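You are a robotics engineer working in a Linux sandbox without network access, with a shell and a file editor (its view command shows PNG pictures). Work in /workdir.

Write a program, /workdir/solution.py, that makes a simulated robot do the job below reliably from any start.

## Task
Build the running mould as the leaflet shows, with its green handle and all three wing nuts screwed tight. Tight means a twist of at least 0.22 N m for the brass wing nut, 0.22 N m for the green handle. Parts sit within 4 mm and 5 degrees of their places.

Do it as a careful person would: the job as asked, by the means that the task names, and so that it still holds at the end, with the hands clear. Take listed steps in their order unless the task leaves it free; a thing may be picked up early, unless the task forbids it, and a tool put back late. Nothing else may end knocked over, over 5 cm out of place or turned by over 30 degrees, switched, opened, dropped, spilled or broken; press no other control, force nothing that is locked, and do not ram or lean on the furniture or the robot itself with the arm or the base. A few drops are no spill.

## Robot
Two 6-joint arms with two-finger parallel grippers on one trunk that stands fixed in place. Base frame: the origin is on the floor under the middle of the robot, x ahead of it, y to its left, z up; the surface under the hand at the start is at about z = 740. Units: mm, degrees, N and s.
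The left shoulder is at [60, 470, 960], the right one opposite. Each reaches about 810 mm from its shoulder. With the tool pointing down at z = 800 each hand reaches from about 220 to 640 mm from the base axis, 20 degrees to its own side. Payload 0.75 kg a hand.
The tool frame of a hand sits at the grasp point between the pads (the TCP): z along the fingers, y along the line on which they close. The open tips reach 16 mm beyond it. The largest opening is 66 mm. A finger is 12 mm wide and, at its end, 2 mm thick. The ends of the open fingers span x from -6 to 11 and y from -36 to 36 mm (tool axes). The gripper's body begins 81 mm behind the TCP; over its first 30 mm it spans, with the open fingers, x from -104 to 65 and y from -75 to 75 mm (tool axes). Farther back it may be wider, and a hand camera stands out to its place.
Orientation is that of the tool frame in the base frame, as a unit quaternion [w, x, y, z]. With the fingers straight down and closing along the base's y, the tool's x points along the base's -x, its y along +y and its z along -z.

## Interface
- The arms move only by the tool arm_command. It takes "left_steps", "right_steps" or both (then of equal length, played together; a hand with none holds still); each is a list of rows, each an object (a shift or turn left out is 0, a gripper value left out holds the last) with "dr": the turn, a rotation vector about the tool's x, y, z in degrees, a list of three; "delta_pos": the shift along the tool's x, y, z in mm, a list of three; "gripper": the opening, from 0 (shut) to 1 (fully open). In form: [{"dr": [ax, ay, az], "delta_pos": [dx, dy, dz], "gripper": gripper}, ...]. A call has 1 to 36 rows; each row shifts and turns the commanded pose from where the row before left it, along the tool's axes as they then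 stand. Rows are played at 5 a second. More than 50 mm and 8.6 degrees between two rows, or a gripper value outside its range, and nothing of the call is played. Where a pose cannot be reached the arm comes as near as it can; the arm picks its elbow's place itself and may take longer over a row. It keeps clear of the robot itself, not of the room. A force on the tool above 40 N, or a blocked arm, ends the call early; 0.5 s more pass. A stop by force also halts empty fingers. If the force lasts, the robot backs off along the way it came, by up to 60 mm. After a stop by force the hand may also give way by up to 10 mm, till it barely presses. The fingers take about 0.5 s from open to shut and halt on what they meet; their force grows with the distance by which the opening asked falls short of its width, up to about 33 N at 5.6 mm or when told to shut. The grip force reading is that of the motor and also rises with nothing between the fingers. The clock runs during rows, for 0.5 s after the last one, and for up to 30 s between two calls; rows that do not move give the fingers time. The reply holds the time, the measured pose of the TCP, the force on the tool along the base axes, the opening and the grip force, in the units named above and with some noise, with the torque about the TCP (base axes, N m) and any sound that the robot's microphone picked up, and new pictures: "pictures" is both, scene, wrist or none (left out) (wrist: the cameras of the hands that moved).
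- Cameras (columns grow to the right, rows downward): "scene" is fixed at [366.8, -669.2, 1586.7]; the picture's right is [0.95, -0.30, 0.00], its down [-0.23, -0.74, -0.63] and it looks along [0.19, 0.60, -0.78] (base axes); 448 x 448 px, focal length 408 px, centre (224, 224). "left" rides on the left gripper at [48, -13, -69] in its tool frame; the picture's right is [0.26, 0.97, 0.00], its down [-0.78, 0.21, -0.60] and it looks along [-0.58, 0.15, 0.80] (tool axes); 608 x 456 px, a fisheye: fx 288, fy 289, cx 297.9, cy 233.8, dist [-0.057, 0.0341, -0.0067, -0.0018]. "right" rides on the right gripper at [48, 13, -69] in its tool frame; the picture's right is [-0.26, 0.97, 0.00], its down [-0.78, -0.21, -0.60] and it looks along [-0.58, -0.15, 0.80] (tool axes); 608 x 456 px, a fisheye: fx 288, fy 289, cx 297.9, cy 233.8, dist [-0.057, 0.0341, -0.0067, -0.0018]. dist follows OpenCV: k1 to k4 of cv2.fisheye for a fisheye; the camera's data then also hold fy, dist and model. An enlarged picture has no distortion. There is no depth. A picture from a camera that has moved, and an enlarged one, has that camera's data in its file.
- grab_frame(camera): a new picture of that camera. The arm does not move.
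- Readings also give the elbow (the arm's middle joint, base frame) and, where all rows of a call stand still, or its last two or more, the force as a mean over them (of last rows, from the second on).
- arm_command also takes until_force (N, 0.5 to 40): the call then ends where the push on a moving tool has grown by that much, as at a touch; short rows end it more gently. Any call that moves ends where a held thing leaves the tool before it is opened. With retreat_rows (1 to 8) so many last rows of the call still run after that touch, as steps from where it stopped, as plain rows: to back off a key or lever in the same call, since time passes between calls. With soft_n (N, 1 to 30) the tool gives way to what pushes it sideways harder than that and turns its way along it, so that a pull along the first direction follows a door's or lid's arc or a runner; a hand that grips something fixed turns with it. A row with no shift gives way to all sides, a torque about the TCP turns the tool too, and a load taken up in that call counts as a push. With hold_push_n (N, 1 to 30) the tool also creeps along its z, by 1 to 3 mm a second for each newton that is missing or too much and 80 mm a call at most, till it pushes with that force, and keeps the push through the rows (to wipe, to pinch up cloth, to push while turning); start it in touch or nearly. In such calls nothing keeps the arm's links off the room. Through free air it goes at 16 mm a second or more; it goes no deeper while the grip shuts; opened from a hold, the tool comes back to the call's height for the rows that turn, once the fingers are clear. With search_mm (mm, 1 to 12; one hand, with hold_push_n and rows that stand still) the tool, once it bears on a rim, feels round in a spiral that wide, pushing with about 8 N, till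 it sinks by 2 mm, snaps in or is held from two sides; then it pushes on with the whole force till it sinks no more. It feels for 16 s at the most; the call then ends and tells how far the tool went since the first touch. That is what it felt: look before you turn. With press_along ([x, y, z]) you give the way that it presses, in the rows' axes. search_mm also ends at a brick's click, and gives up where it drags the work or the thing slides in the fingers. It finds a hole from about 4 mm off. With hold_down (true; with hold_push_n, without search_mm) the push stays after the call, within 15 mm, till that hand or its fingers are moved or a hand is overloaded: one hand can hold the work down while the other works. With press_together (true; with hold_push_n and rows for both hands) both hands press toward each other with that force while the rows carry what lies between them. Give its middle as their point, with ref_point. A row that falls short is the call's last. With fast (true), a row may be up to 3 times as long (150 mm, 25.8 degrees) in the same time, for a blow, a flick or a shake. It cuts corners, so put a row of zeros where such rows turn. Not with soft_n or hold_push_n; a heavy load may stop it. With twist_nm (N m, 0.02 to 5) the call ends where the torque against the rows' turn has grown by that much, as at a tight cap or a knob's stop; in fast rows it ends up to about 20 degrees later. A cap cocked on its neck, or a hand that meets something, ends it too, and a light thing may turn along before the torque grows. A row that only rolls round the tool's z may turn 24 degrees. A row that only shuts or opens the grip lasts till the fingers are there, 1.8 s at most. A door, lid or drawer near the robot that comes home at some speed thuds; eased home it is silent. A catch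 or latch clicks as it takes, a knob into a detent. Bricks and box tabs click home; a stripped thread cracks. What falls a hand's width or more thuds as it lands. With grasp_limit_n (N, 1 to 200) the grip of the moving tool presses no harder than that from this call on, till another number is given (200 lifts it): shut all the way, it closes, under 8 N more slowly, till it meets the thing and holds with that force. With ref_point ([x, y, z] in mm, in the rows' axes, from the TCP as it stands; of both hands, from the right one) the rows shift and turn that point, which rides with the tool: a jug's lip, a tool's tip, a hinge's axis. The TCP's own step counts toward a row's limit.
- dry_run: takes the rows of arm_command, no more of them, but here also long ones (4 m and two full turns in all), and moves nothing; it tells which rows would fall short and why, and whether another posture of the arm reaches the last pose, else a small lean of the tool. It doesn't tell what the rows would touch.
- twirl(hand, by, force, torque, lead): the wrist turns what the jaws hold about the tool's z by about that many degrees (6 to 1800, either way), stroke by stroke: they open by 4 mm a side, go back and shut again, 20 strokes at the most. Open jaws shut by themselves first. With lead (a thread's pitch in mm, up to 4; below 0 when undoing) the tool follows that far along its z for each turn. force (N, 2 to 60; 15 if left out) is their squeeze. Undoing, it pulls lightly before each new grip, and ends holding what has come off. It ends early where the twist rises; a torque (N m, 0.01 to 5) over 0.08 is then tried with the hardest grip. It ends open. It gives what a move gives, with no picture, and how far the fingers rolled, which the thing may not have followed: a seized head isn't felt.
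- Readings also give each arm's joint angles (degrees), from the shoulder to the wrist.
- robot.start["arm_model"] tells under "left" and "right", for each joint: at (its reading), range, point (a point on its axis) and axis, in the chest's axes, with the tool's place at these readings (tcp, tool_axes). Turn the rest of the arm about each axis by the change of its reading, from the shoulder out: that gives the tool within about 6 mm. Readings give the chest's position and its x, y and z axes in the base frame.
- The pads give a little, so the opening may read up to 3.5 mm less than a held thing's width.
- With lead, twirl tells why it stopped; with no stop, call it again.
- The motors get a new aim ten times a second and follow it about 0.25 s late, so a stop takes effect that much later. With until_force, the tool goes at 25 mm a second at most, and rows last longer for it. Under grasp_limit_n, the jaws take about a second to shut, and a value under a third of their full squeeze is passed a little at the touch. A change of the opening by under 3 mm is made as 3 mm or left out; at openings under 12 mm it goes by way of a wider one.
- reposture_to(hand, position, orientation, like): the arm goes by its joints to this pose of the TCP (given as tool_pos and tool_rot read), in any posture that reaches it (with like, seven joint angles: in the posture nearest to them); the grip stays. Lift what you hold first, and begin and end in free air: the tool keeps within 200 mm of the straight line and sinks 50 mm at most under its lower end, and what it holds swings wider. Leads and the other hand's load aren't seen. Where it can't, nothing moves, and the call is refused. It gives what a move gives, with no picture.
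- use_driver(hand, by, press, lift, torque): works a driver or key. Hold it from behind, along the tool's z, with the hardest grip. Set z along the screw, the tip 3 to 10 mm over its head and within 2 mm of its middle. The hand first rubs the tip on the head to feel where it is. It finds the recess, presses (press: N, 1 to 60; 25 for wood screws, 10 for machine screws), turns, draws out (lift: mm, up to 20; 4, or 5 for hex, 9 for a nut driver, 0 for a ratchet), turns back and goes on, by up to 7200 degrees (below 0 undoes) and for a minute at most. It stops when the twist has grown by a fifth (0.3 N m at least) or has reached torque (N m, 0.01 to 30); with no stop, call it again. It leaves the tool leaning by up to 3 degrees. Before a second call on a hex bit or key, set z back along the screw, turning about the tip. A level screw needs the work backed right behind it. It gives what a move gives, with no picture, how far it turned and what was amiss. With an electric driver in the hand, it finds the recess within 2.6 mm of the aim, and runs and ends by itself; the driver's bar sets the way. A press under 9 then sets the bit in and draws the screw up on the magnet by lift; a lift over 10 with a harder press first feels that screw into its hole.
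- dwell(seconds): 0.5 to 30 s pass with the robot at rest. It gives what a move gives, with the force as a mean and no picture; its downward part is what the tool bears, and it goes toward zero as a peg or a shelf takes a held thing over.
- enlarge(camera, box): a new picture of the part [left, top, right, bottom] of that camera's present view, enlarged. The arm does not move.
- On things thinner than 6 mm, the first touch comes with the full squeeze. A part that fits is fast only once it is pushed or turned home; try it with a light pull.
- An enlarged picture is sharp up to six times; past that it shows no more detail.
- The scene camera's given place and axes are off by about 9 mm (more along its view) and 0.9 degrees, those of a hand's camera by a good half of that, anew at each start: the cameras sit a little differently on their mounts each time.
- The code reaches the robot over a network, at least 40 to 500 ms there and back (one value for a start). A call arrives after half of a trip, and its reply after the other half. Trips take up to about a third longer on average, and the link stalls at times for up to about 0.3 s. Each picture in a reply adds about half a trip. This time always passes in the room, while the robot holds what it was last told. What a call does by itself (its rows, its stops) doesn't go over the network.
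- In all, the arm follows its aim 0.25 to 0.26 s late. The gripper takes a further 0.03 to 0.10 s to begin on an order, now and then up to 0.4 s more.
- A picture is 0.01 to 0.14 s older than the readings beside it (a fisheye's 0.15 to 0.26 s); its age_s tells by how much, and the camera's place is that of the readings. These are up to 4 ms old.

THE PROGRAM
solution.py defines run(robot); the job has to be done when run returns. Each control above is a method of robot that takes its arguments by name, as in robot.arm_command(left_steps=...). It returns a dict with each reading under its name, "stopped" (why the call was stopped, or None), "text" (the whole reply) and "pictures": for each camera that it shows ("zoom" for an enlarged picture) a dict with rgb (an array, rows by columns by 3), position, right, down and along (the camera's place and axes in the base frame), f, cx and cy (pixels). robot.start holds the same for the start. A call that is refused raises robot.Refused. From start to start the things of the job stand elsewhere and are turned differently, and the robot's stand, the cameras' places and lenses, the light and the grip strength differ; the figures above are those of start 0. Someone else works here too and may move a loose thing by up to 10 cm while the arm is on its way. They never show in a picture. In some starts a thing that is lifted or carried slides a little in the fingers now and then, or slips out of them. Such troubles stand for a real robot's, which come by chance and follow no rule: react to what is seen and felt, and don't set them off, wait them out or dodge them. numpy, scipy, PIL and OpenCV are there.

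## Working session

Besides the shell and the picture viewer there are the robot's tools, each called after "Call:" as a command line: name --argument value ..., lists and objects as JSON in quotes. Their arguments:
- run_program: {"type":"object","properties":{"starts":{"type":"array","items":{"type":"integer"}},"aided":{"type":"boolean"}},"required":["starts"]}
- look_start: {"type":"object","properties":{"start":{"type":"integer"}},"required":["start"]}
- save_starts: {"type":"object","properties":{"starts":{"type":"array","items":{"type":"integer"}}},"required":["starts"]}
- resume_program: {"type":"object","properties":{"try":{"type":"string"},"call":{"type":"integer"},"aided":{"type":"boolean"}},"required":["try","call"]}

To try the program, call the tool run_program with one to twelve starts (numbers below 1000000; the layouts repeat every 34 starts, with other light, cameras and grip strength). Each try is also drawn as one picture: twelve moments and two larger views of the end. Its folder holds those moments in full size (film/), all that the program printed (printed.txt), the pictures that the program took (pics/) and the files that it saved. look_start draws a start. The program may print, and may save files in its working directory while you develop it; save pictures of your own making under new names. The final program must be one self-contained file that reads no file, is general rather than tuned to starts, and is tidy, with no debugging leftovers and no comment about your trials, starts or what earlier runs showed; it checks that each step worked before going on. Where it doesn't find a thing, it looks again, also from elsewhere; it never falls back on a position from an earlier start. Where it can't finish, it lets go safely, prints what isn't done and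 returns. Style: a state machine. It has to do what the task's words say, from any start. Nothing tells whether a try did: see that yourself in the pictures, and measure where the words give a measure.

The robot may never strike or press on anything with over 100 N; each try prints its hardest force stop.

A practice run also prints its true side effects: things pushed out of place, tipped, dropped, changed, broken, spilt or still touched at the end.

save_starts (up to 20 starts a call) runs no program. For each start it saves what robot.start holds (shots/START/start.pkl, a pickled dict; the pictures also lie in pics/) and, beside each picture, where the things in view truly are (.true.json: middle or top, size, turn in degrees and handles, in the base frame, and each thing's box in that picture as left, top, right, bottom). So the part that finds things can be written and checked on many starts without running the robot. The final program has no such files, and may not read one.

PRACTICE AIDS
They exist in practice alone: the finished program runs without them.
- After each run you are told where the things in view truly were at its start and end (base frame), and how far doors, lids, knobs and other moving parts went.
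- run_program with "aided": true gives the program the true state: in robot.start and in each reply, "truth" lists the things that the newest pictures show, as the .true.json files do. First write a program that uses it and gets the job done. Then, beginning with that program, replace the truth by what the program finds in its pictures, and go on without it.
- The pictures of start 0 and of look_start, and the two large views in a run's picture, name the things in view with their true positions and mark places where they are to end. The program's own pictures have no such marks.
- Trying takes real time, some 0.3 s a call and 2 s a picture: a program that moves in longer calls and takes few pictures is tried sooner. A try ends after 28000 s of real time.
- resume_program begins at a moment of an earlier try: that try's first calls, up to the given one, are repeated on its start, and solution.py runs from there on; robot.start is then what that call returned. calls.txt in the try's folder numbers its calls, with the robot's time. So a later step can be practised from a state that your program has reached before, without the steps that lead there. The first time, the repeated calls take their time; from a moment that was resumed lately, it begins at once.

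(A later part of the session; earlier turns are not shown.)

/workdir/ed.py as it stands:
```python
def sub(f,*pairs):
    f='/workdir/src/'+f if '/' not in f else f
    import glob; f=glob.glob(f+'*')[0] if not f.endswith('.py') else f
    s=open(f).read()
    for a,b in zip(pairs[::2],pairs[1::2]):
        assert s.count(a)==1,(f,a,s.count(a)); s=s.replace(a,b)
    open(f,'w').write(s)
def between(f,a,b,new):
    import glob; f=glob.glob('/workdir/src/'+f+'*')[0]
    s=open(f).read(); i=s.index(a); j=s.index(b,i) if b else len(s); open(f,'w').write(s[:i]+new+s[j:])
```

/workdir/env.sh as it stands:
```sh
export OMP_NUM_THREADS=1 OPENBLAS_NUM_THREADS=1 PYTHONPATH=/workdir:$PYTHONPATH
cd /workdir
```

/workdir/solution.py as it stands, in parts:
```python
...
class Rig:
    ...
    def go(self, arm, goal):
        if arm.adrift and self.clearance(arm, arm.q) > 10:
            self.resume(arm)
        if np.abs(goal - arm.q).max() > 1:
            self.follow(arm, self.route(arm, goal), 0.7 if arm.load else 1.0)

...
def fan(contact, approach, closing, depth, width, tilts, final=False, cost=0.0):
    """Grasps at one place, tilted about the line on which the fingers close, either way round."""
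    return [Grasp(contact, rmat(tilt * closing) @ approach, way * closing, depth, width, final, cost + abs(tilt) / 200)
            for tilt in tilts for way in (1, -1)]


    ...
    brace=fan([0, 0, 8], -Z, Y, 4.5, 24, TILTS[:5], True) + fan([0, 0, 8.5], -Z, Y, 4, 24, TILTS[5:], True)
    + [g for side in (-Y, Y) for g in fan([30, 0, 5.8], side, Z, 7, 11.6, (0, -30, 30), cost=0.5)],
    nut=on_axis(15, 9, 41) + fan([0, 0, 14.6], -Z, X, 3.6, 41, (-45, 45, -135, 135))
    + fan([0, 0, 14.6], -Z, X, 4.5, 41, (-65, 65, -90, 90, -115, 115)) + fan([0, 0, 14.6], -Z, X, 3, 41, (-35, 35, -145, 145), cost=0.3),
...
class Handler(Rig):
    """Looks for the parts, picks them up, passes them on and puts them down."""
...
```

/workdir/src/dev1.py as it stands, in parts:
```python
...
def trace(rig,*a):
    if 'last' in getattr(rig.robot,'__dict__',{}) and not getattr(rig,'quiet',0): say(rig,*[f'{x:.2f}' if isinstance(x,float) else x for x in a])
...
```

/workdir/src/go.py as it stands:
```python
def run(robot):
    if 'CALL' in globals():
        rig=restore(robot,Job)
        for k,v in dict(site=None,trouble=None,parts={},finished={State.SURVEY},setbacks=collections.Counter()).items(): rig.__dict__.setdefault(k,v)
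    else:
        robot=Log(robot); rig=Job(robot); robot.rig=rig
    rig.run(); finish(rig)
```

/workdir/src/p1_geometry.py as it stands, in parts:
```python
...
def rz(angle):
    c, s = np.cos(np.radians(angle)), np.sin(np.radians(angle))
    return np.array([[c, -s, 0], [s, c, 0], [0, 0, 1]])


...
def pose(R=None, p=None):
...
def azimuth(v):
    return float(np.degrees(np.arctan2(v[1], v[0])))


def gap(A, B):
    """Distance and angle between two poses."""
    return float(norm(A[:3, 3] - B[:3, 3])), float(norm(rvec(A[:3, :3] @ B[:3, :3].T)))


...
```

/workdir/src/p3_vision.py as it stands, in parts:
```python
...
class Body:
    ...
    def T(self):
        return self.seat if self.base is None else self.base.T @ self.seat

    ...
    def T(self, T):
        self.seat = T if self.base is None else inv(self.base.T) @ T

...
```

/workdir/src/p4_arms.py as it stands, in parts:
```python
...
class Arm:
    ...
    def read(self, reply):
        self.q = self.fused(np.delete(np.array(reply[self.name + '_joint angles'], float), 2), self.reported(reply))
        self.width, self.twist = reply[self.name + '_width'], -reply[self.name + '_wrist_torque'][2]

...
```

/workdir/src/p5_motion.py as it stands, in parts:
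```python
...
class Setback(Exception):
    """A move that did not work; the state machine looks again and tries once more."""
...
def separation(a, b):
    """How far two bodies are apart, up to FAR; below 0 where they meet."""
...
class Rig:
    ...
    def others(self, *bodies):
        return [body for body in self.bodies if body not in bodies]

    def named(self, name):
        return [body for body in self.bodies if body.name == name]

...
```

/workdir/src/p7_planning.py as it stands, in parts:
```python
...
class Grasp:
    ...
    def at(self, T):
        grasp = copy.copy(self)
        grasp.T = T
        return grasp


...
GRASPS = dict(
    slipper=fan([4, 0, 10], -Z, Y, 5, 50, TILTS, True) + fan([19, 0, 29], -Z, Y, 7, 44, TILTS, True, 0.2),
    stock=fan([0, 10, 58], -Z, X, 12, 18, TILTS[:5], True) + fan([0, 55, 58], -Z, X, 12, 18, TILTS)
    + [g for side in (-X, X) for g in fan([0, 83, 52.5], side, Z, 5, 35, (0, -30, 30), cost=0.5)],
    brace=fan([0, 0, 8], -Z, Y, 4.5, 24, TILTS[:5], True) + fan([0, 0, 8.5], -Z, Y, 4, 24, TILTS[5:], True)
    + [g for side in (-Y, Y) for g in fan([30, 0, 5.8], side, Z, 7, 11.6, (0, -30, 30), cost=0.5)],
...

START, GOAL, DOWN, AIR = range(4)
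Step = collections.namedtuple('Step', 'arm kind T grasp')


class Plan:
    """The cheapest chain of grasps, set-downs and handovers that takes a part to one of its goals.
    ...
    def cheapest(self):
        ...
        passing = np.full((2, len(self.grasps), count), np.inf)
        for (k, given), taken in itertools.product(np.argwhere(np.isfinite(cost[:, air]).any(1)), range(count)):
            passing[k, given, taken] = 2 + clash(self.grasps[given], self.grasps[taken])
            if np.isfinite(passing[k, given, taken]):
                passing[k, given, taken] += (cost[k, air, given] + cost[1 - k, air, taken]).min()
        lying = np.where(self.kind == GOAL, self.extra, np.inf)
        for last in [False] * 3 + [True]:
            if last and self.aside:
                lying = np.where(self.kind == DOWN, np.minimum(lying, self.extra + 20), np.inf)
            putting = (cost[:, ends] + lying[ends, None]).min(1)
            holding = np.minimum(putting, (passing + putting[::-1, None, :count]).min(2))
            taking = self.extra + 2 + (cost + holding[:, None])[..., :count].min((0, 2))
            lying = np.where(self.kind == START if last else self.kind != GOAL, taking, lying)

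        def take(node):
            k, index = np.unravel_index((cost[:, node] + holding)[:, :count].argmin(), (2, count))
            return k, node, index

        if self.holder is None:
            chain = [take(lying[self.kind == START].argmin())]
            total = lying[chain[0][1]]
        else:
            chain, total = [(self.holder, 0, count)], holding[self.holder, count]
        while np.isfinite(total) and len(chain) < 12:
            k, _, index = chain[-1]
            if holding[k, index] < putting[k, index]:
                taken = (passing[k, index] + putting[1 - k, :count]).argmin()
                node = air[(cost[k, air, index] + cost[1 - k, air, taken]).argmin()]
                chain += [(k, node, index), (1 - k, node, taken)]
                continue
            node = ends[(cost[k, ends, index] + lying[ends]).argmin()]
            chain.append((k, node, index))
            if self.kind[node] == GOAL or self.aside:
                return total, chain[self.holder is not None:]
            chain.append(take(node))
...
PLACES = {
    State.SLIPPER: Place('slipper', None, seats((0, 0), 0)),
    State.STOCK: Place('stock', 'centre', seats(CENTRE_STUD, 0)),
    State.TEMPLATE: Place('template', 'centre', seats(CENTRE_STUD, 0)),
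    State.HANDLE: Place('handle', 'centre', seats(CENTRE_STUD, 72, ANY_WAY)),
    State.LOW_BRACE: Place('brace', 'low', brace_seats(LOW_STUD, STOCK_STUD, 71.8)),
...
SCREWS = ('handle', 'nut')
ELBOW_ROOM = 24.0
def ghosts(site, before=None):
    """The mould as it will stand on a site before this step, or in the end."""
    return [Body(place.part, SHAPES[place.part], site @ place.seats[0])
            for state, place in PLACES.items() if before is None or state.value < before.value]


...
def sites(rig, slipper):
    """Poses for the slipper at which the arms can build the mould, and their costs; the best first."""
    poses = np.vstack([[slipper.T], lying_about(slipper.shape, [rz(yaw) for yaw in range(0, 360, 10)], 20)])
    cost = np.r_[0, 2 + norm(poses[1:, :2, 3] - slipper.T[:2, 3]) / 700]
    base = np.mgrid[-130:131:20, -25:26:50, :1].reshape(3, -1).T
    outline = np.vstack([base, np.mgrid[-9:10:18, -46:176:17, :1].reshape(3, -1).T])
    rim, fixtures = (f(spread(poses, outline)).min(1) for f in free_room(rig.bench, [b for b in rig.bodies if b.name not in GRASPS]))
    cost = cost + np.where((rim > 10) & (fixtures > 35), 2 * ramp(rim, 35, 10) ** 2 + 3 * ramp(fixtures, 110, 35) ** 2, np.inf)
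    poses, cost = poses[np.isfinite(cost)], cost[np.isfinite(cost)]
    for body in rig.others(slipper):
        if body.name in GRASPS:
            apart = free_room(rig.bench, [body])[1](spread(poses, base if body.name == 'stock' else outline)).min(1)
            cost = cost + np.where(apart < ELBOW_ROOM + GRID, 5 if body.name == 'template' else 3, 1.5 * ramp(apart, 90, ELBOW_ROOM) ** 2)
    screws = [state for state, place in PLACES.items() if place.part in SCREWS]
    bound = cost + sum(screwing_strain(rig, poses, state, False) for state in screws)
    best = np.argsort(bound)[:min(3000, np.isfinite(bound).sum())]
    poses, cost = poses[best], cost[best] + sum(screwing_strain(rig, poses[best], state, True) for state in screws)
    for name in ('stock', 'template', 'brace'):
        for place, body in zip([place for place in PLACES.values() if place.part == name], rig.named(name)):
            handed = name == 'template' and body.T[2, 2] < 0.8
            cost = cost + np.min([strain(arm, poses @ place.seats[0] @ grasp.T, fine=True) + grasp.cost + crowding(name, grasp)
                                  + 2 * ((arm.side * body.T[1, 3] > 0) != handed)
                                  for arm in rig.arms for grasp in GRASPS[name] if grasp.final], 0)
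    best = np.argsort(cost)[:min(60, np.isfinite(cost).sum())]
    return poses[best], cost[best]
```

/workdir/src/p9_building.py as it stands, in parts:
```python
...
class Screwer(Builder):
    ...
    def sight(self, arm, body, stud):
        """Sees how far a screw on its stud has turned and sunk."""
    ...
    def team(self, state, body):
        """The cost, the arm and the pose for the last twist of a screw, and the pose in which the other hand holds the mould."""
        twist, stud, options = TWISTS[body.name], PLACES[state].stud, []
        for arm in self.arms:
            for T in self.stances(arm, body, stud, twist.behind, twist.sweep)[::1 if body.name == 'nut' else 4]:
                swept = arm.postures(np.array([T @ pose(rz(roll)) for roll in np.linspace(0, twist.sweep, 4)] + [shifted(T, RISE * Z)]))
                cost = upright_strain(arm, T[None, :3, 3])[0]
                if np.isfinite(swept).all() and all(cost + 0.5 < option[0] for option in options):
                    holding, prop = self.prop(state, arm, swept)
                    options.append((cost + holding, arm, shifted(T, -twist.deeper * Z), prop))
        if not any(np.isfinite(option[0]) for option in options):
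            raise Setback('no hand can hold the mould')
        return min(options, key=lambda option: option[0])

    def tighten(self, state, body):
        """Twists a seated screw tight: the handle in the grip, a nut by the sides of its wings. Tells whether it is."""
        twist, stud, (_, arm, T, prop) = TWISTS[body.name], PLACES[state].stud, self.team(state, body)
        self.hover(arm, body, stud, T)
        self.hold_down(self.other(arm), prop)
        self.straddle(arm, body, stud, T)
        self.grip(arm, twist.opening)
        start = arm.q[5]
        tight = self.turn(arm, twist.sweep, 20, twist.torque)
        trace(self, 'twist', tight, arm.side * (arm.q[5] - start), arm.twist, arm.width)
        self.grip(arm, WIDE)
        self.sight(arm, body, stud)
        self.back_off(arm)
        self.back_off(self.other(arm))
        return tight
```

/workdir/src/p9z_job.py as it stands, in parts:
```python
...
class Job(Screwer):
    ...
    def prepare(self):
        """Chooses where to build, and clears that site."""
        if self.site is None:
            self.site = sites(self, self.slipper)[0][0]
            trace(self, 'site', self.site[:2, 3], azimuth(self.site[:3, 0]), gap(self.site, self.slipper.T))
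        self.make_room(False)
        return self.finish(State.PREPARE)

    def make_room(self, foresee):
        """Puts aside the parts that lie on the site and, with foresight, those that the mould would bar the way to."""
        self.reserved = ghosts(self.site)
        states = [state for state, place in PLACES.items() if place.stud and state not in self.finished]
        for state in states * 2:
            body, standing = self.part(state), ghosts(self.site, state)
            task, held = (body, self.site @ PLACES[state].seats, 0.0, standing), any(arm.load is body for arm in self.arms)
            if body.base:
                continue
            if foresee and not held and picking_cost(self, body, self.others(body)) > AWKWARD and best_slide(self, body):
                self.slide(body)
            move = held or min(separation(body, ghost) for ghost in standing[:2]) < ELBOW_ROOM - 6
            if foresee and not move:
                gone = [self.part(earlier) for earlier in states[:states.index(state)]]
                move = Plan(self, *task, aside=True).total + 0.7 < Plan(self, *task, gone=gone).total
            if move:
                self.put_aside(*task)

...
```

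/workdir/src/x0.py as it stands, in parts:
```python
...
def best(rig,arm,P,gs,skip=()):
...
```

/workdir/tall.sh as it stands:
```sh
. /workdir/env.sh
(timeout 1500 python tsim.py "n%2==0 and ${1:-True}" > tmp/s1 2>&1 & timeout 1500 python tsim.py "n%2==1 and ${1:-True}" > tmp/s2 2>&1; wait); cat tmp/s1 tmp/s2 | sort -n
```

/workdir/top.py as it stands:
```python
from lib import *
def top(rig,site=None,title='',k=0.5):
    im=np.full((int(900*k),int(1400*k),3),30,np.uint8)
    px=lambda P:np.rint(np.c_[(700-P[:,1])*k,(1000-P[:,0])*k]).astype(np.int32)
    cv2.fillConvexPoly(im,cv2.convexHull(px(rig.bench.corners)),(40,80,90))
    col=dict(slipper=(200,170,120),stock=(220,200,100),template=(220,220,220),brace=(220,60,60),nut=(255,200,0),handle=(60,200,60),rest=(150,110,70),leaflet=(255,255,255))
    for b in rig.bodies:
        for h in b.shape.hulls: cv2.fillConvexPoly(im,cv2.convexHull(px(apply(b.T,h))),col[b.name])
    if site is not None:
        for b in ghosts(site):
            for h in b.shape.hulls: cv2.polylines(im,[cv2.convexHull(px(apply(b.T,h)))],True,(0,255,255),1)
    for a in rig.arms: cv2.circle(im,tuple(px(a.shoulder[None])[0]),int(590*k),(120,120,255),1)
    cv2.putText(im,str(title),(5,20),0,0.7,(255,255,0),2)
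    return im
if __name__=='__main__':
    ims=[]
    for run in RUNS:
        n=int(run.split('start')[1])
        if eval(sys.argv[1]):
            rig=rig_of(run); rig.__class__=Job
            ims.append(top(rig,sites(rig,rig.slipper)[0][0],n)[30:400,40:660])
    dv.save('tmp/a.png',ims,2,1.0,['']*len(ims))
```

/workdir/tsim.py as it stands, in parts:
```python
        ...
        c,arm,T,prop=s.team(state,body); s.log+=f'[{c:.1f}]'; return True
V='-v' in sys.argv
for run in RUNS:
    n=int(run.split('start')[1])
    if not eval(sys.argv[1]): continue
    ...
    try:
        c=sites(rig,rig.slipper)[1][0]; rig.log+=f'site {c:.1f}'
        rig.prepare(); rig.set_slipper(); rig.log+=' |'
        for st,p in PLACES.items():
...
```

View /workdir/tmp/a.png

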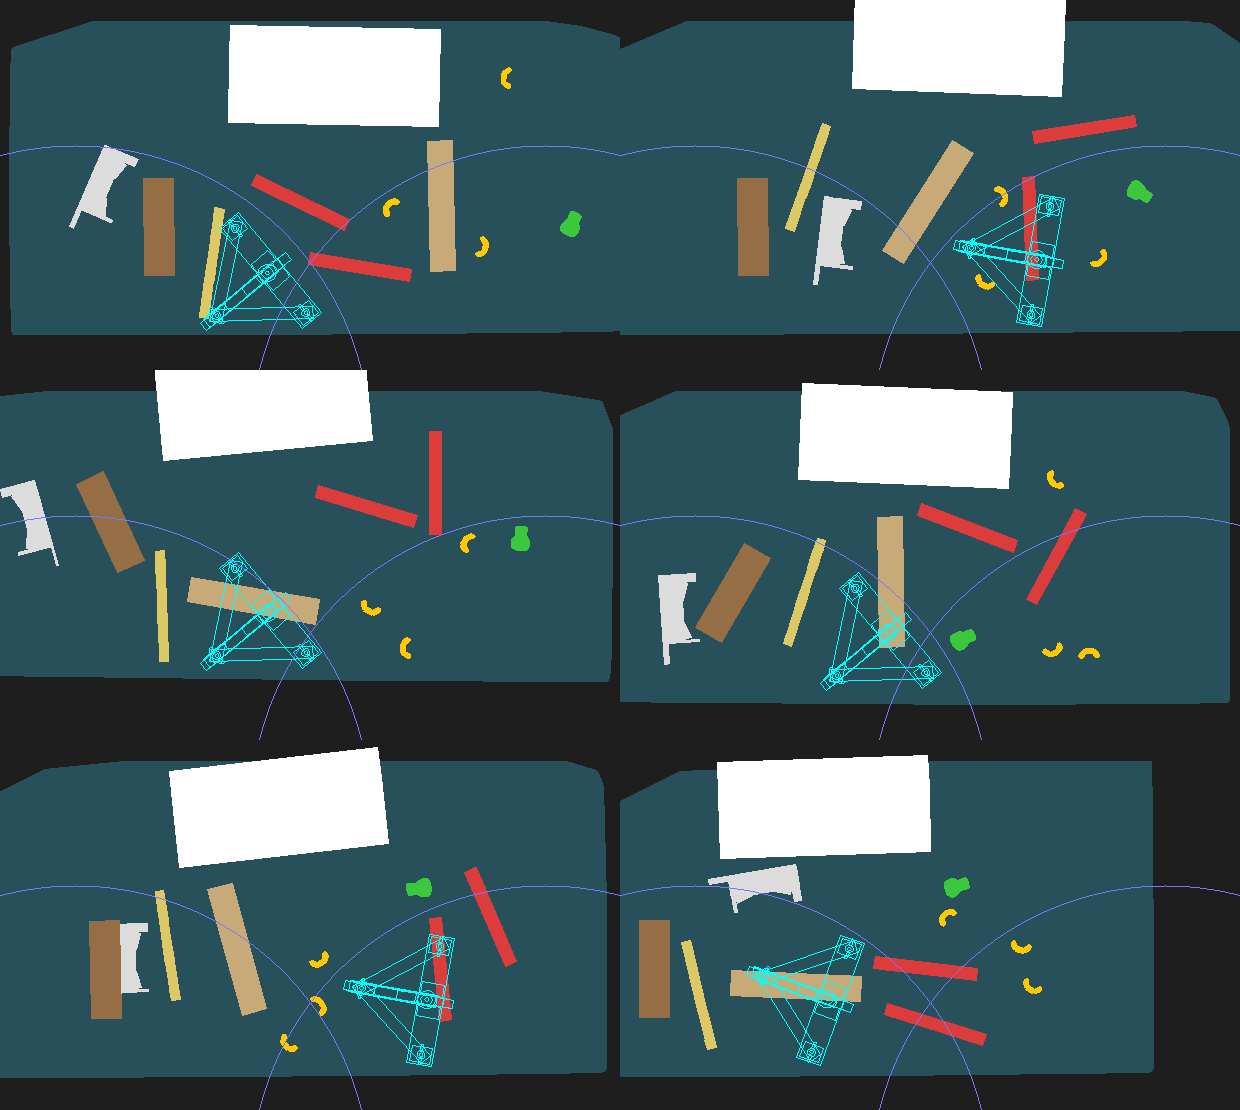

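```bash
. /workdir/env.sh; python - <<'E'
from ed import *
sub('p7',
'''            holding = np.minimum(putting, (passing + putting[::-1, None, :count]).min(2))
''','''            once = np.minimum(putting, (passing + putting[::-1, None, :count]).min(2))
            holding = np.minimum(putting, (passing + once[::-1, None, :count]).min(2))
''',
"taken = (passing[k, index] + putting[1 - k, :count]).argmin()","taken = (passing[k, index] + once[1 - k, :count]).argmin()",
"np.minimum(lying, self.extra + 20)","np.minimum(lying, self.extra + DEAD_END)",
"START, GOAL, DOWN, AIR = range(4)\n","START, GOAL, DOWN, AIR = range(4)\nDEAD_END = 20.0\n",
"+ 2 * ((arm.side * body.T[1, 3] > 0) != handed)","+ (2 + 2 * handed) * ((arm.side * body.T[1, 3] > 0) != handed)",
'''    best = np.argsort(cost)[:min(60, np.isfinite(cost).sum())]
    return poses[best], cost[best]
''','''    best = []
    for index in np.argsort(cost)[:np.isfinite(cost).sum()]:
        if len(best) < 12 and all((np.array(gap(poses[index], poses[other])) > (45, 25)).any() for other in best):
            best.append(index)
    return poses[best], cost[best]
''',
'"""Poses for the slipper at which the arms can build the mould, and their costs; the best first."""','"""Unlike poses for the slipper at which the arms can build the mould, and their rough costs; the best first."""')
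sub('p9_','''        if not any(np.isfinite(option[0]) for option in options):
            raise Setback('no hand can hold the mould')
        return min(options, key=lambda option: option[0])
''','''        return min(options, key=lambda option: option[0], default=(np.inf, None, None, None))
''','''(_, arm, T, prop) = TWISTS[body.name], PLACES[state].stud, self.team(state, body)
''','''(cost, arm, T, prop) = TWISTS[body.name], PLACES[state].stud, self.team(state, body)
        if not np.isfinite(cost):
            raise Setback('no hand can hold the mould')
''')
sub('p9z','''            self.site = sites(self, self.slipper)[0][0]
''','''            self.site = self.best_site()
''','''    def make_room(''','''    def best_site(self):
        """The site that does best in a rehearsal, of those that look about as good at first sight."""
        options = []
        for site, rough in zip(*sites(self, self.slipper)):
            if all(rough + 16 < cost for cost, _ in options):
                options.append((rough + self.rehearse(site), site))
                trace(self, 'site?', site[:2, 3], azimuth(site[:3, 0]), rough, options[-1][0] - rough)
        return min(options, key=lambda option: option[0])[1]

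    def rehearse(self, site):
        """What it would cost to bring the large parts to a site and to tighten the screws there."""
        stage, cost, mould = copy.copy(self), 0.0, ghosts(site)
        fixtures = [body for body in self.bodies if body.name not in GRASPS]
        gone = [body for body in self.others(*fixtures) if min(separation(body, ghost) for ghost in mould[:2]) < ELBOW_ROOM]
        for index, (state, place) in enumerate(PLACES.items()):
            if place.part in SCREWS:
                stage.bodies, screw = fixtures + mould[:index + 1], mould[index]
                cost += min(2 * max(stage.team(state, screw.at(screw.T @ pose(rz(yaw))))[0] for yaw in (0, 60, 120)), 2 * DEAD_END)
            elif place.part != 'brace':
                body = self.named(place.part)[0]
                cost += min(Plan(self, body, site @ place.seats, 0.0, mould[:index], gone=gone).total, DEAD_END)
                gone.append(body)
        return cost

    def make_room(''',
"move = Plan(self, *task, aside=True).total + 0.7 < Plan(self, *task, gone=gone).total","move = Plan(self, *task, aside=True).total + 0.7 < min(Plan(self, *task, gone=gone).total, DEAD_END)")
s=open('tsim.py').read()
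s=s.replace("        c=sites(rig,rig.slipper)[1][0]; rig.log+=f'site {c:.1f}'\n","").replace("V='-v' in sys.argv","V='-v' in sys.argv\ndef trace(rig,*a):\n    if a[0]=='site?': rig.log+=f'<{a[1][0]:.0f},{a[1][1]:.0f},{a[2]:.0f}:{a[3]:.0f}+{a[4]:.0f}>'")
open('tsim.py','w').write(s)
E
timeout 570 bash tall.sh 'n in (4,6,9,16,29,31,32,3)'
```

```text
3 43s [340. -80.] -100  sl4 SLIDE-br(inf>0.0,160) nu~9 nu~6 | st4l te5Hr ha5ddr[0.2] br2r br2r nu2l[0.1] nu5ddr[0.1] nu5ddr[0.5]
4 60s [ 340. -120.] -100  br~5 nu~9 sl4 nu~5 nu~5 SLIDE-nu(inf>0.5,160) | st6ddr te6Hr ha5ddr[0.2] br4r br2r nu2r[0.9] nu2r[0.1] nu5ddr[0.2]
6 31s [340. -60.] -100  nu~10 sl5 SLIDE-br(inf>0.0,80) nu~9 nu~9 | st4l te5Hr ha5ddr[0.2] br3r br2r nu6ddl[0.1] nu2r[0.1] nu6ddr[1.1]
9 63s [380.  80.] -80  sl4 ha~10 SLIDE-br(inf>0.2,80) nu~11 nu~13 ha~5 nu~9 nu~13 | st2l te9Hr ha2l[0.2] SLIDE-br(0.2>0.1,50) brinf !!! there is no free way to move the brace
16 21s [340. -80.] -100  ha~5 sl5 br~12 nu~9 | st5l te5Hr ha2r[0.2] br2r br2r nu7ddl[0.1] nu5ddr[0.1] nu10ddddr[0.5]
29 32s [340. -80.] -100  nu~9 nu~9 sl5 nu~10 | st4l te5Hr ha10ddddr[0.2] br2r br2r nu5ddl[0.1] nu5ddr[0.1] nu5ddr[0.5]
31 27s [340.  80.] -80  br~5 br~6 sl4 ha~11 nu~9 ha~6 nu~9 nu~10 | st2l te6Hr ha2l[0.3] br2l br3r nu3l[0.1] nu8ddddr[0.1] nu9ddddl[0.4]
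32 34s [340. -80.] -100  br~6 sl3 nu~10 nu~8 | st4l te5Hr ha5ddr[0.2] br2r br2r nu5ddl[0.1] nu7ddddr[0.1] nu5ddr[0.5]
```

```bash
. /workdir/env.sh; python - <<'E'
from ed import *
sub('p7','''    + [g for side in (-Y, Y) for g in fan([30, 0, 5.8], side, Z, 7, 11.6, (0, -30, 30), cost=0.5)],
''','''    + [g for x in (-55, 55) for g in fan([x, 0, 8], -Z, Y, 4.2, 24, (0, -25, 25, -45, 45), cost=0.7)]
    + [g for side in (-Y, Y) for g in fan([30, 0, 5.8], side, Z, 7, 11.6, (0, -30, 30), cost=0.5)],
''')
E
timeout 570 bash tall.sh 'n in (9,20)'; cat > fresh.sh <<'E'
cd /workdir; cat src/p[1-9]*.py src/dev1.py src/go.py > solution.py
E
bash fresh.sh; python -c "import ast;ast.parse(open('solution.py').read())"
```

```text
9 105s [380.  80.] -80  sl4 ha~10 nu~11 nu~13 ha~5 nu~9 nu~13 | st2l te9Hr ha2l[0.2] br10Hl br4r SLIDE-nu(0.0>0.0,50) nuinf !!! there is no free way to move the nut
20 58s [300.  60.] -80  sl4 SLIDE-te(inf>0.0,50) ha~8 nu~10 | st2l te5Hr ha2l[0.2] br9Hl br2r nu7ddl[0.1] nu5ddr[0.1] nu8ddl[0.1]
```

Call:
run_program --starts '[0,3,8,17]' --aided true

```text
start 0: the program ran to its end; ended at 2607 s after 1216 calls; force stops 0; side effects: horse template is still touched; picture: runs/036_start0/film.png
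truly, at the start (base frame, mm): mould slipper middle [542.0, 8.0, 791.0], turned -57.0 degrees; mould stock middle [481.0, 213.0, 791.0], turned -78.0 degrees; zinc template middle [455.0, 308.0, 789.0], turned -93.0 degrees; red brace middle [476.0, -281.0, 746.0], turned 84.0 degrees; red brace middle [578.0, -306.0, 746.0], turned 95.0 degrees; green handle middle [621.0, -153.0, 757.0], turned 7.0 degrees; brass wing nut middle [362.0, 53.0, 748.0], turned -103.0 degrees; brass wing nut middle [365.0, -423.0, 748.0], turned -66.0 degrees; brass wing nut middle [673.0, -384.0, 748.0], turned -175.0 degrees; template rest middle [456.0, 308.0, 781.0], turned -93.0 degrees
truly, at the end (base frame, mm): mould slipper middle [336.0, -85.0, 791.0], turned -99.0 degrees; mould stock middle [399.0, -96.0, 791.0], turned -99.0 degrees; zinc template middle [395.0, 538.0, 827.0], turned 99.0 degrees; red brace middle [476.0, -281.0, 746.0], turned 84.0 degrees; red brace middle [578.0, -306.0, 746.0], turned 95.0 degrees; green handle middle [537.0, -522.0, 756.0], turned 3.0 degrees; brass wing nut middle [418.0, 477.0, 749.0], turned -120.0 degrees; brass wing nut middle [365.0, -423.0, 748.0], turned -66.0 degrees; brass wing nut middle [673.0, -384.0, 748.0], turned -175.0 degrees; template rest middle [455.0, 311.0, 781.0], turned -93.0 degrees
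.3  0.8] [ 0.5 -0.3  1. ] tip 110.4
[920] feed [0.3 0.3 0.6] [0.3 0.3 0.7] tip 110.3
[924] track 0.82 471 [-0.09 -0.17  0.14 -0.02] stock yaw 0.06
[924] == TEMPLATE
[924] template lS(389,314|t45) lG(347,-84|t45)
[928] confirm template 0.93 [ 0.11  2.44 -0.13  2.32  0.04  0.05]
[932] confirm template 0.92 [-0.02 -0.24 -0.14 -0.28 -0.12  0.  ]
[937] inspect template 0.89 [ 1.13 -1.21 -0.33  0.36  0.07  0.87] 23.00
[937] template lG(347,-84|t45)
TEMPLATE: the left arm cannot reach [ 391. -131.  899.]
[937] Setback put_on:2329>lower:1970>reach:1742>posture:908
[937] == RECOVER
[975] == TEMPLATE
[975] template lG(347,-83|t45)
TEMPLATE: the left arm cannot reach [ 391. -130.  899.]
[975] Setback put_on:2329>lower:1970>reach:1742>posture:908
[975] == RECOVER
[1010] doubt rest 0.54
[1010] doubt nut 0.37
[1010] == TEMPLATE
[1010] template lG(347,-83|t45)
TEMPLATE: the left arm cannot reach [ 391. -130.  899.]
[1010] Setback put_on:2329>lower:1970>reach:1742>posture:908
[1010] == RECOVER
[1044] == TEMPLATE
[1044] template lG(347,-83|t45)
TEMPLATE: the left arm cannot reach [ 391. -130.  899.]
[1044] Setback put_on:2329>lower:1970>reach:1742>posture:908
[1044] == RECOVER
[1079] doubt nut 0.18
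RECOVER: the nut is nowhere to be seen
[1079] Lost recover:2366>review:1733
[1079] == RECOVER
[1116] inspect template 0.86 [-0.23 -0.36  0.71  0.75  0.18  0.27] 22.80
[1119] inspect template 0.83 [ 0.83 -0.56 -0.72  0.07 -0.5   0.3 ] 22.80
[1123] inspect template 0.82 [-0.7   0.2   0.66  0.12  0.45 -0.14] 22.80
[1123] doubt nut 0.00
RECOVER: the nut is nowhere to be seen
[1123] Lost recover:2366>review:1733
[1123] == RECOVER
[1162] inspect template 0.84 [ 0.16  0.21 -0.14 -0.14 -0.14 -0.1 ] 22.80
[1165] inspect template 0.89 [-0.13  0.09  0.25 -0.01  0.03  0.02] 22.80
[1168] inspect template 0.84 [ 1.11 -0.3  -1.16 -0.04 -0.76  0.14] 22.80
[1168] doubt nut 0.07
RECOVER: the nut is nowhere to be seen
[1168] Lost recover:2366>review:1733
[1168] == RECOVER
[1208] inspect template 0.87 [-1.43  0.49  0.84  0.05  0.87 -0.28] 22.80
[1211] inspect template 0.82 [ 0.27 -0.35 -5.6   0.13 -5.04  0.17] 22.80
[1215] inspect template 0.81 [-0.95  0.19  0.82  0.17  0.62 -0.12] 22.80
[1215] doubt nut 0.00
RECOVER: the nut is nowhere to be seen
[1215] Lost recover:2366>review:1733
[1215] == GIVE_UP
Not done: template, handle, low brace, high brace, low nut, high nut, stock nut
[1215] template 
GIVE_UP: there is no free way to move the template
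[1215] Stuck give_up:2375>put_aside:2314>bring:1840

start 3: the program ran to its end; ended at 2193 s after 909 calls; force stops 0; side effects: horse template is still touched; picture: runs/036_start3/film.png
truly, at the start (base frame, mm): mould slipper middle [386.0, 17.0, 791.0], turned 76.0 degrees; mould stock middle [596.0, 116.0, 791.0], turned -118.0 degrees; zinc template middle [625.0, 407.0, 748.0], turned 168.0 degrees; red brace middle [616.0, -127.0, 746.0], turned 118.0 degrees; red brace middle [588.0, -460.0, 746.0], turned 127.0 degrees; green handle middle [434.0, -368.0, 757.0], turned 63.0 degrees; brass wing nut middle [442.0, -301.0, 748.0], turned -173.0 degrees; brass wing nut middle [363.0, -382.0, 748.0], turned -8.0 degrees; brass wing nut middle [461.0, -242.0, 748.0], turned -119.0 degrees; template rest middle [581.0, 295.0, 781.0], turned -104.0 degrees
truly, at the end (base frame, mm): mould slipper middle [339.0, -86.0, 791.0], turned -100.0 degrees; mould stock middle [403.0, -98.0, 791.0], turned -100.0 degrees; zinc template middle [370.0, -11.0, 1069.0], turned 69.0 degrees; red brace middle [615.0, -129.0, 746.0], turned 118.0 degrees; red brace middle [588.0, -460.0, 746.0], turned 127.0 degrees; green handle middle [429.0, -364.0, 756.0], turned 116.0 degrees; brass wing nut middle [309.0, 227.0, 746.0], turned -138.0 degrees; brass wing nut middle [363.0, -382.0, 748.0], turned -8.0 degrees; brass wing nut middle [579.0, -284.0, 748.0], turned 0.0 degrees
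 0.85 -0.73  0.48]
TEMPLATE: the template was not gripped as meant: the fingers closed to 14 mm
[624] Lost put_on:2328>bring:1853>hand_over:1809>take:1761
[624] == RECOVER
[671] inspect template 0.75 [-0.11 -0.04  1.16  0.29 -0.71  0.14] 39.80
[671] doubt nut 0.41
[671] == TEMPLATE
[671] template lA(445,17|t26) rA(445,17|t72) rG(347,-86|t15)
[676] inspect template 0.71 [-0.14 -0.02  0.16 -0.13 -0.05 -0.09] 39.80
[684] taker sees 0.10 [-1.75 -0.66 -0.84 -1.46 -0.59  0.85]
[690] taker sees 0.20 [-2.61 -0.08  1.83  0.93 -1.39  0.45]
TEMPLATE: the template was not gripped as meant: the fingers closed to 14 mm
[696] Lost put_on:2328>bring:1853>hand_over:1809>take:1761
[696] == RECOVER
[742] inspect template 0.75 [-0.24  0.01  1.01  0.29 -0.58  0.13] 39.80
[742] == TEMPLATE
[742] template lA(445,17|t26) rA(445,17|t72) rG(347,-85|t15)
[747] inspect template 0.72 [ 0.14 -0.04  0.33 -0.22 -0.18 -0.07] 39.80
[755] taker sees 0.21 [-3.08  0.22  2.62  1.49 -1.36  0.67]
[761] taker sees 0.22 [-2.67 -0.5   1.16  0.8  -1.14  0.28]
TEMPLATE: the template was not gripped as meant: the fingers closed to 0 mm
[767] Lost put_on:2328>bring:1853>hand_over:1809>take:1761
[767] == RECOVER
[811] inspect template 0.75 [-0.15  0.07  0.78  0.28 -0.49  0.14] 39.80
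[811] doubt nut 0.47 0.47 [-1.22 -0.39 -0.64  3.53  6.63 -5.65]
[811] == TEMPLATE
[811] template lA(445,17|t26) rA(445,17|t72) rG(347,-86|t15)
[816] inspect template 0.71 [-0.12 -0.02  0.32 -0.17 -0.11 -0.09] 39.60
[824] taker sees 0.11 [-2.73 -0.03  0.38 -0.75 -1.01  0.96]
[830] taker sees 0.28 [-2.33 -1.93 -0.35  0.86 -0.03  0.23]
TEMPLATE: the template was not gripped as meant: the fingers closed to 0 mm
[836] Lost put_on:2328>bring:1853>hand_over:1809>take:1761
[836] == RECOVER
[880] inspect template 0.74 [-0.18  0.01  0.91  0.14 -0.47  0.16] 39.60
[880] doubt nut 0.37 0.39 [ 1.61  0.67 -0.66  2.14 -2.08  8.54]
[880] == TEMPLATE
[880] template lA(445,17|t25) rA(445,17|t72) rG(347,-85|t15)
[885] inspect template 0.73 [ 0.04 -0.05  0.18 -0.08 -0.13 -0.09] 39.60
[893] taker sees 0.10 [-0.93 -2.49 -0.55 -2.13 -0.9   0.13]
[899] taker sees 0.26 [-2.59 -1.14  0.3   0.86 -0.7   0.46]
TEMPLATE: the template was not gripped as meant: the fingers closed to 0 mm
[905] Lost put_on:2328>bring:1853>hand_over:1809>take:1761
[905] == GIVE_UP
Not done: template, handle, low brace, high brace, low nut, high nut, stock nut
[908] template 
GIVE_UP: there is no free way to move the template
[908] Stuck give_up:2375>put_aside:2314>bring:1840

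start 8: the program ran to its end; ended at 1712 s after 1120 calls; force stops 0; side effects: horse template is still touched; picture: runs/036_start8/film.png
truly, at the start (base frame, mm): mould slipper middle [429.0, 26.0, 791.0], turned -3.0 degrees; mould stock middle [406.0, 275.0, 791.0], turned -75.0 degrees; zinc template middle [578.0, 372.0, 752.0], turned -74.0 degrees; red brace middle [245.0, -174.0, 746.0], turned 73.0 degrees; red brace middle [425.0, -292.0, 746.0], turned -173.0 degrees; green handle middle [370.0, -456.0, 757.0], turned -171.0 degrees; brass wing nut middle [380.0, -174.0, 748.0], turned 20.0 degrees; brass wing nut middle [226.0, -388.0, 748.0], turned -108.0 degrees; brass wing nut middle [448.0, -368.0, 748.0], turned 110.0 degrees; template rest middle [385.0, 390.0, 781.0], turned -78.0 degrees; leaflet middle [759.0, 24.0, 873.0], turned -90.0 degrees
truly, at the end (base frame, mm): mould slipper middle [404.0, 51.0, 791.0], turned 98.0 degrees; mould stock middle [340.0, 41.0, 791.0], turned 99.0 degrees; zinc template middle [405.0, -401.0, 847.0], turned 165.0 degrees; red brace middle [245.0, -174.0, 746.0], turned 73.0 degrees; red brace middle [425.0, -292.0, 746.0], turned -173.0 degrees; green handle middle [370.0, -456.0, 757.0], turned -171.0 degrees; brass wing nut middle [380.0, -174.0, 748.0], turned 20.0 degrees; brass wing nut middle [226.0, -388.0, 748.0], turned -108.0 degrees; brass wing nut middle [448.0, -368.0, 748.0], turned 110.0 degrees; template rest middle [385.0, 390.0, 781.0], turned -78.0 degrees
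[925] feed [ 0.5 -0.4 33.7] tip 99.2
[928] inspect template 0.90 [-0.07  0.04  0.06 -0.02 -0.04  0.01] 22.70
[928] track 0.58 435 [-0.11 -0.13 -0.22  0.02] stock yaw 15.92
[931] feed [ 2.8  0.2 33.9] tip 99.2
[934] feed [ 2.7  0.5 34. ] tip 99.1
[937] inspect template 0.91 [ 0.39  0.04  0.03 -0.02  0.17 -0.  ] 22.70
[937] track 0.58 414 [ 0.28 -0.09 -0.16  0.06] stock yaw 18.30
[940] feed [-0.2  0.5 34.1] tip 99.2
[943] feed [ 0.9 -0.6 34.2] tip 99.2
[946] inspect template 0.90 [-0.01 -0.01  0.07  0.01 -0.01  0.02] 22.70
[946] track 0.57 402 [ 0.18 -0.26 -0.13  0.01] stock yaw 18.28
TEMPLATE: the template does not go over its studs
[946] Setback put_on:2329>lower:1986
[946] == RECOVER
[986] doubt slipper 0.54 0.54 [ 0.07 -0.01  0.09 -0.01 -0.05  0.  ]
[986] doubt handle 0.53 0.52 [ 1.1  -1.79 -0.01  0.16  0.02  0.29]
[986] doubt nut 0.33 0.56 [-3.81  7.2   6.64 82.7  33.39 -2.89]
[986] doubt nut 0.52 0.54 [-0.01 -0.09 -0.05  1.16  0.21 -0.1 ]
[986] doubt nut 0.35
RECOVER: the nut is nowhere to be seen
[986] Lost recover:2366>review:1733
[986] == RECOVER
[1024] inspect template 0.84 [ 1.57  0.28  0.12 -0.08  0.69  0.33] 22.70
[1027] inspect template 0.84 [-1.39 -0.01 -0.18 -0.02 -0.65 -0.3 ] 22.70
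[1030] inspect template 0.77 [15.33 -2.06 -7.26  0.7   8.06 -1.47] 22.70
[1030] doubt slipper 0.52 0.53 [-0.06  0.   -0.06 -0.03  0.08  0.02]
[1030] doubt handle 0.27
RECOVER: the handle is nowhere to be seen
[1030] Lost recover:2366>review:1733
[1030] == RECOVER
[1068] inspect template 0.73 [-5.23  1.75  1.92 -0.52 -2.88  1.09] 22.70
[1071] inspect template 0.63 [ 0.45 -0.43  2.07  0.13 -0.71  0.04] 22.70
[1074] inspect template 0.81 [ 2.23  0.15 -0.47 -0.07  1.6   0.35] 22.70
[1074] doubt slipper 0.54 0.52 [-0.    0.07  0.09  0.09  0.05 -0.01]
[1074] doubt handle 0.07
RECOVER: the handle is nowhere to be seen
[1074] Lost recover:2366>review:1733
[1074] == RECOVER
[1113] inspect template 0.74 [ 1.77  0.18  1.25 -0.03 -0.16 -0.08] 22.70
[1116] inspect template 0.64 [-3.61 -0.48  0.37  0.1  -1.69 -0.4 ] 22.70
[1119] inspect template 0.82 [ 4.28  0.15  0.63 -0.03  1.81  0.44] 22.70
[1119] doubt slipper 0.54 0.53 [-0.03 -0.02 -0.13 -0.01  0.04 -0.  ]
[1119] doubt handle 0.08
RECOVER: the handle is nowhere to be seen
[1119] Lost recover:2366>review:1733
[1119] == GIVE_UP
Not done: template, handle, low brace, high brace, low nut, high nut, stock nut
[1119] template 
GIVE_UP: there is no free way to move the template
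[1119] Stuck give_up:2375>put_aside:2314>bring:1840

start 17: the program ran to its end; ended at 1323 s after 800 calls; force stops 0; side effects: horse stock is still touched; picture: runs/036_start17/film.png
truly, at the start (base frame, mm): mould slipper middle [437.0, 91.0, 791.0], turned -179.0 degrees; mould stock middle [464.0, 263.0, 791.0], turned -95.0 degrees; zinc template middle [352.0, 389.0, 757.0], turned -8.0 degrees; red brace middle [231.0, -289.0, 746.0], turned 100.0 degrees; red brace middle [509.0, -278.0, 746.0], turned 34.0 degrees; green handle middle [564.0, -419.0, 757.0], turned 63.0 degrees; brass wing nut middle [477.0, -384.0, 748.0], turned 85.0 degrees; brass wing nut middle [369.0, -352.0, 748.0], turned 68.0 degrees; brass wing nut middle [428.0, -114.0, 748.0], turned 76.0 degrees
truly, at the end (base frame, mm): mould slipper middle [340.0, 104.0, 791.0], turned -180.0 degrees; mould stock middle [223.0, 557.0, 1010.0], turned -61.0 degrees; zinc template middle [352.0, 389.0, 757.0], turned -8.0 degrees; red brace middle [231.0, -289.0, 746.0], turned 100.0 degrees; red brace middle [509.0, -278.0, 746.0], turned 34.0 degrees; green handle middle [564.0, -419.0, 757.0], turned 63.0 degrees; brass wing nut middle [477.0, -384.0, 748.0], turned 85.0 degrees; brass wing nut middle [369.0, -352.0, 748.0], turned 68.0 degrees; brass wing nut middle [428.0, -114.0, 748.0], turned 76.0 degrees; template rest middle [484.0, 378.0, 781.0], turned -98.0 degrees
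.00
[524] feed [-1.3  1.8 34.3] [-1.6  1.8 34.8] tip -82.1
[527] feed [-1.  -0.3 32.3] [-1.1 -0.3 32.4] tip -82.1
[530] feed [-1.   0.  32.7] [-1.2  0.  32.8] tip -82.3
[533] feed [-1.7  0.3 32. ] [-1.9  0.3 32.2] tip -82.6
[536] inspect stock 0.29 [-1.02  1.36 -1.71 -0.44  1.3   1.26] 17.60
[536] track: too little 0.00
[539] feed [-1.8  1.9 34. ] [-1.8  1.9 33.7] tip -79.8
[542] feed [-0.9  1.6 31.8] [-1.   1.6 31.8] tip -80.0
[545] feed [-0.4  0.9 33.3] [-0.6  0.9 33. ] tip -79.7
[548] feed [-0.2  1.8 33.3] [-0.2  1.8 33.2] tip -79.4
[551] inspect stock 0.29 [ 0.3  -0.55  0.25  0.23 -0.1  -0.39] 17.60
[551] track: too little 0.00
[554] feed [-1.5  1.  33.2] [-1.4  1.  32.8] tip -78.3
[557] feed [ 0.1  1.7 33.8] [ 0.1  1.7 33.7] tip -77.9
[560] inspect stock 0.24 [  4.45  -0.75 -15.64  -0.61   8.41  -0.59] 17.60
[560] track: too little 0.00
[563] feed [ 1.2 -0.7 28.8] [ 1.3 -0.7 28.8] tip -72.8
[566] feed [ 0.9  0.3 26.7] [ 1.   0.3 26.8] tip -73.3
[569] feed [ 0.8  1.6 28.4] [ 0.8  1.6 28.6] tip -73.8
[572] feed [-0.4 -7.8 27.4] [-0.  -8.1 23.7] tip -66.8
[575] feed [-0.5 -1.4 30.7] [-0.9 -1.4 31. ] tip -68.3
[578] feed [-0.7  5.7 27.7] [-0.6  5.7 28.9] tip -69.3
[581] feed [-1.   2.7 26.4] [-0.7  2.7 26.7] tip -68.3
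[584] feed [-0.2  1.7 27.2] [-0.3  1.7 27.3] tip -68.3
[587] feed [ 0.3  1.9 27.4] [ 0.3  1.9 27.5] tip -68.2
[590] inspect stock 0.17 [ 1.87 -0.1   0.58  0.18 -0.66 -0.19] 17.60
[590] track: too little 0.00
STOCK: the stock does not go over its studs
[590] Setback put_on:2329>lower:1986
[590] == RECOVER
[628] == STOCK
[628] stock 
STOCK: there is no free way to move the stock
[628] Stuck put_on:2328>bring:1840
[628] == RECOVER
[663] == STOCK
[663] stock 
STOCK: there is no free way to move the stock
[663] Stuck put_on:2328>bring:1840
[663] == RECOVER
[697] == STOCK
[697] stock 
STOCK: there is no free way to move the stock
[697] Stuck put_on:2328>bring:1840
[697] == RECOVER
[731] == STOCK
[731] stock 
STOCK: there is no free way to move the stock
[731] Stuck put_on:2328>bring:1840
[731] == RECOVER
[765] == STOCK
[765] stock 
STOCK: there is no free way to move the stock
[765] Stuck put_on:2328>bring:1840
[765] == RECOVER
[799] == STOCK
[799] stock 
STOCK: there is no free way to move the stock
[799] Stuck put_on:2328>bring:1840
[799] == GIVE_UP
Not done: stock, template, handle, low brace, high brace, low nut, high nut, stock nut
[799] stock 
GIVE_UP: there is no free way to move the stock
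[799] Stuck give_up:2375>put_aside:2314>bring:1840
```

```bash
. /workdir/env.sh
grep -v "feed\|inspect\|track" runs/036_start0/printed.txt | cut -c1-130 | head -90
```

```text
[0] == SURVEY
[72] leaf 0.69 stoc 0.80 slip 0.74 brac 0.84 brac 0.84 temp 0.82 rest 0.75 hand 0.72 nut 0.78 nut 0.77 nut 0.77 []
[72] leaf 0.69 stoc 0.80 slip 0.74 brac 0.84 brac 0.84 temp 0.82 rest 0.75 hand 0.72 nut 0.78 nut 0.77 nut 0.77 []
[72] == PREPARE
[72] site? [340. -80.] -100.00 9.11 14.12
[72] site [340. -80.] -100.00 (224.26963439955986, 43.48519641653944)
[72] nut lS(374,54|t45) lD(420,480|t45)
[76] confirm nut 0.80 [ 1.03  0.03 -1.05  0.48  0.46 -0.61]
[82] confirm nut 0.70 [-0.   -0.22  0.51 -0.02 -0.4   0.06]
[89] nut lD(420,480|t45)
[99] confirm nut 0.66 [ 0.15  0.34 -0.17  0.73  1.56  0.09]
[99] == SLIPPER
[99] slipper lS(545,11|t30) lG(340,-80|t30)
[104] confirm slipper 0.73 [-0.37 -0.11  0.06 -0.07  0.19 -0.03]
[108] confirm slipper 0.68 [ 0.25  0.24  0.24  0.11 -0.06  0.01]
SLIPPER: the slipper could not be reached: the fingers met something
[112] Lost set_slipper:2319>bring:1849>pick:1776
[112] == RECOVER
[193] == SLIPPER
[193] slipper lS(547,9|t30) lG(340,-80|t30)
[197] confirm slipper 0.72 [-0.28  0.1  -0.03  0.07  0.23 -0.03]
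[200] confirm slipper 0.65 [-0.   -0.03  0.3  -0.08 -0.08  0.04]
SLIPPER: the slipper could not be reached: the fingers met something
[204] Lost set_slipper:2319>bring:1849>pick:1776
[204] == RECOVER
[286] == SLIPPER
[286] slipper lS(549,7|t30) lG(340,-80|t30)
[290] confirm slipper 0.72 [-0.53 -0.01 -0.1  -0.03  0.18 -0.07]
[296] confirm slipper 0.66 [ 0.15  0.24  0.28  0.03 -0.03  0.02]
SLIPPER: the slipper could not be reached: the fingers met something
[300] Lost set_slipper:2319>bring:1849>pick:1776
[300] == RECOVER
[381] == SLIPPER
[381] slipper lS(551,4|t30) lG(340,-80|t30)
[385] confirm slipper 0.72 [-0.31  0.    0.18 -0.07  0.17  0.06]
[388] confirm slipper 0.67 [ 0.02  0.06  0.18 -0.02 -0.01 -0.02]
SLIPPER: the slipper could not be reached: the fingers met something
[392] Lost set_slipper:2319>bring:1849>pick:1776
[392] == RECOVER
[475] == SLIPPER
[475] slipper lS(553,2|t45) lG(340,-80|t45)
[480] confirm slipper 0.70 [ 0.23  0.03 -0.5  -0.26  0.    0.07]
[484] confirm slipper 0.46 [ 5.36 -7.25 -0.01  0.12 -0.15 -0.22]
SLIPPER: the slipper could not be reached: the fingers met something
[488] Lost set_slipper:2319>bring:1849>pick:1776
[488] == RECOVER
[571] doubt slipper 0.42 0.72 [  7.36 -11.38   0.25  -0.26   0.02  -0.01]
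[571] doubt handle 0.23 0.72 [ 2.25 -7.07 -1.06 -1.6  -0.21  8.38]
[571] == SLIPPER
[571] slipper lS(569,-17|t45) lG(340,-80|t45)
[576] confirm slipper 0.70 [-0.15 -0.42 -0.29 -0.4   0.22 -0.07]
[582] confirm slipper 0.65 [ 6.03 -7.97 -0.2  -0.41  0.13  0.04]
SLIPPER: the slipper could not be reached: the fingers met something
[586] Lost set_slipper:2319>bring:1849>pick:1776
[586] == RECOVER
[670] doubt slipper 0.42 0.75 [  7.28 -11.28   0.31   0.1    0.12   0.03]
[670] doubt handle 0.19 0.74 [  3.87 -10.89  -0.43   1.13   2.6    5.91]
[670] == SLIPPER
[670] slipper 
[670] slide slipper right [-30.61  73.91   0.  ] 40.15
[673] confirm slipper 0.58 [ 1.07  0.89  0.23 -0.58  0.91  0.13]
[677] slid [10.52 -7.92  0.6 ]
[685] doubt slipper 0.21 0.77 [ 11.73 -32.79  -0.14   0.46  -0.83   0.93]
[685] slipper lS(566,5|t45) lG(340,-80|t45)
[690] confirm slipper 0.71 [ 0.14 -0.23 -0.43 -0.21 -0.01  0.04]
[696] confirm slipper 0.63 [ 6.02 -7.89 -0.26 -0.35  0.04 -0.11]
SLIPPER: the slipper could not be reached: the fingers met something
[700] Lost set_slipper:2319>bring:1849>pick:1776
[700] == RECOVER
[782] doubt slipper 0.40 0.71 [  7.84 -11.76   0.41   0.07   0.07   0.06]
[782] == SLIPPER
[782] slipper lS(583,-14|t57) lG(340,-80|t57)
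[787] confirm slipper 0.55 [ 0.43  0.65  0.25  0.05 -0.03 -0.07]
[793] confirm slipper 0.63 [-0.46  0.15  0.45 -0.    0.35  0.02]
[801] slipper lG(340,-80|t56)
[812] confirm slipper 0.65 [ 1.22 -0.28  0.26  0.29 -0.02  0.19]
[812] handle rS(651,-164|t25) rD(540,-520|t52)
[818] confirm handle 0.73 [-0.47  0.39  1.52  0.55 -1.05  0.06]
[824] confirm handle 0.68 [-0.59 -0.29 -0.14 -0.81  0.56 -0.23]
[831] handle rD(540,-499|t22)
[841] confirm handle 0.68 [1.03 0.43 2.07 2.06 0.32 1.62]
[841] == STOCK
[841] stock lS(428,204|t30) lG(349,-82|t30)
[846] confirm stock 0.87 [ 0.24 -0.32  0.47 -0.11  0.06 -0.  ]
[851] confirm stock 0.84 [ 0.15  0.16 -0.1   0.32 -0.28 -0.04]
[857] stock lG(349,-82|t30)
[924] == TEMPLATE
[924] template lS(389,314|t45) lG(347,-84|t45)
[928] confirm template 0.93 [ 0.11  2.44 -0.13  2.32  0.04  0.05]
[932] confirm template 0.92 [-0.02 -0.24 -0.14 -0.28 -0.12  0.  ]
```

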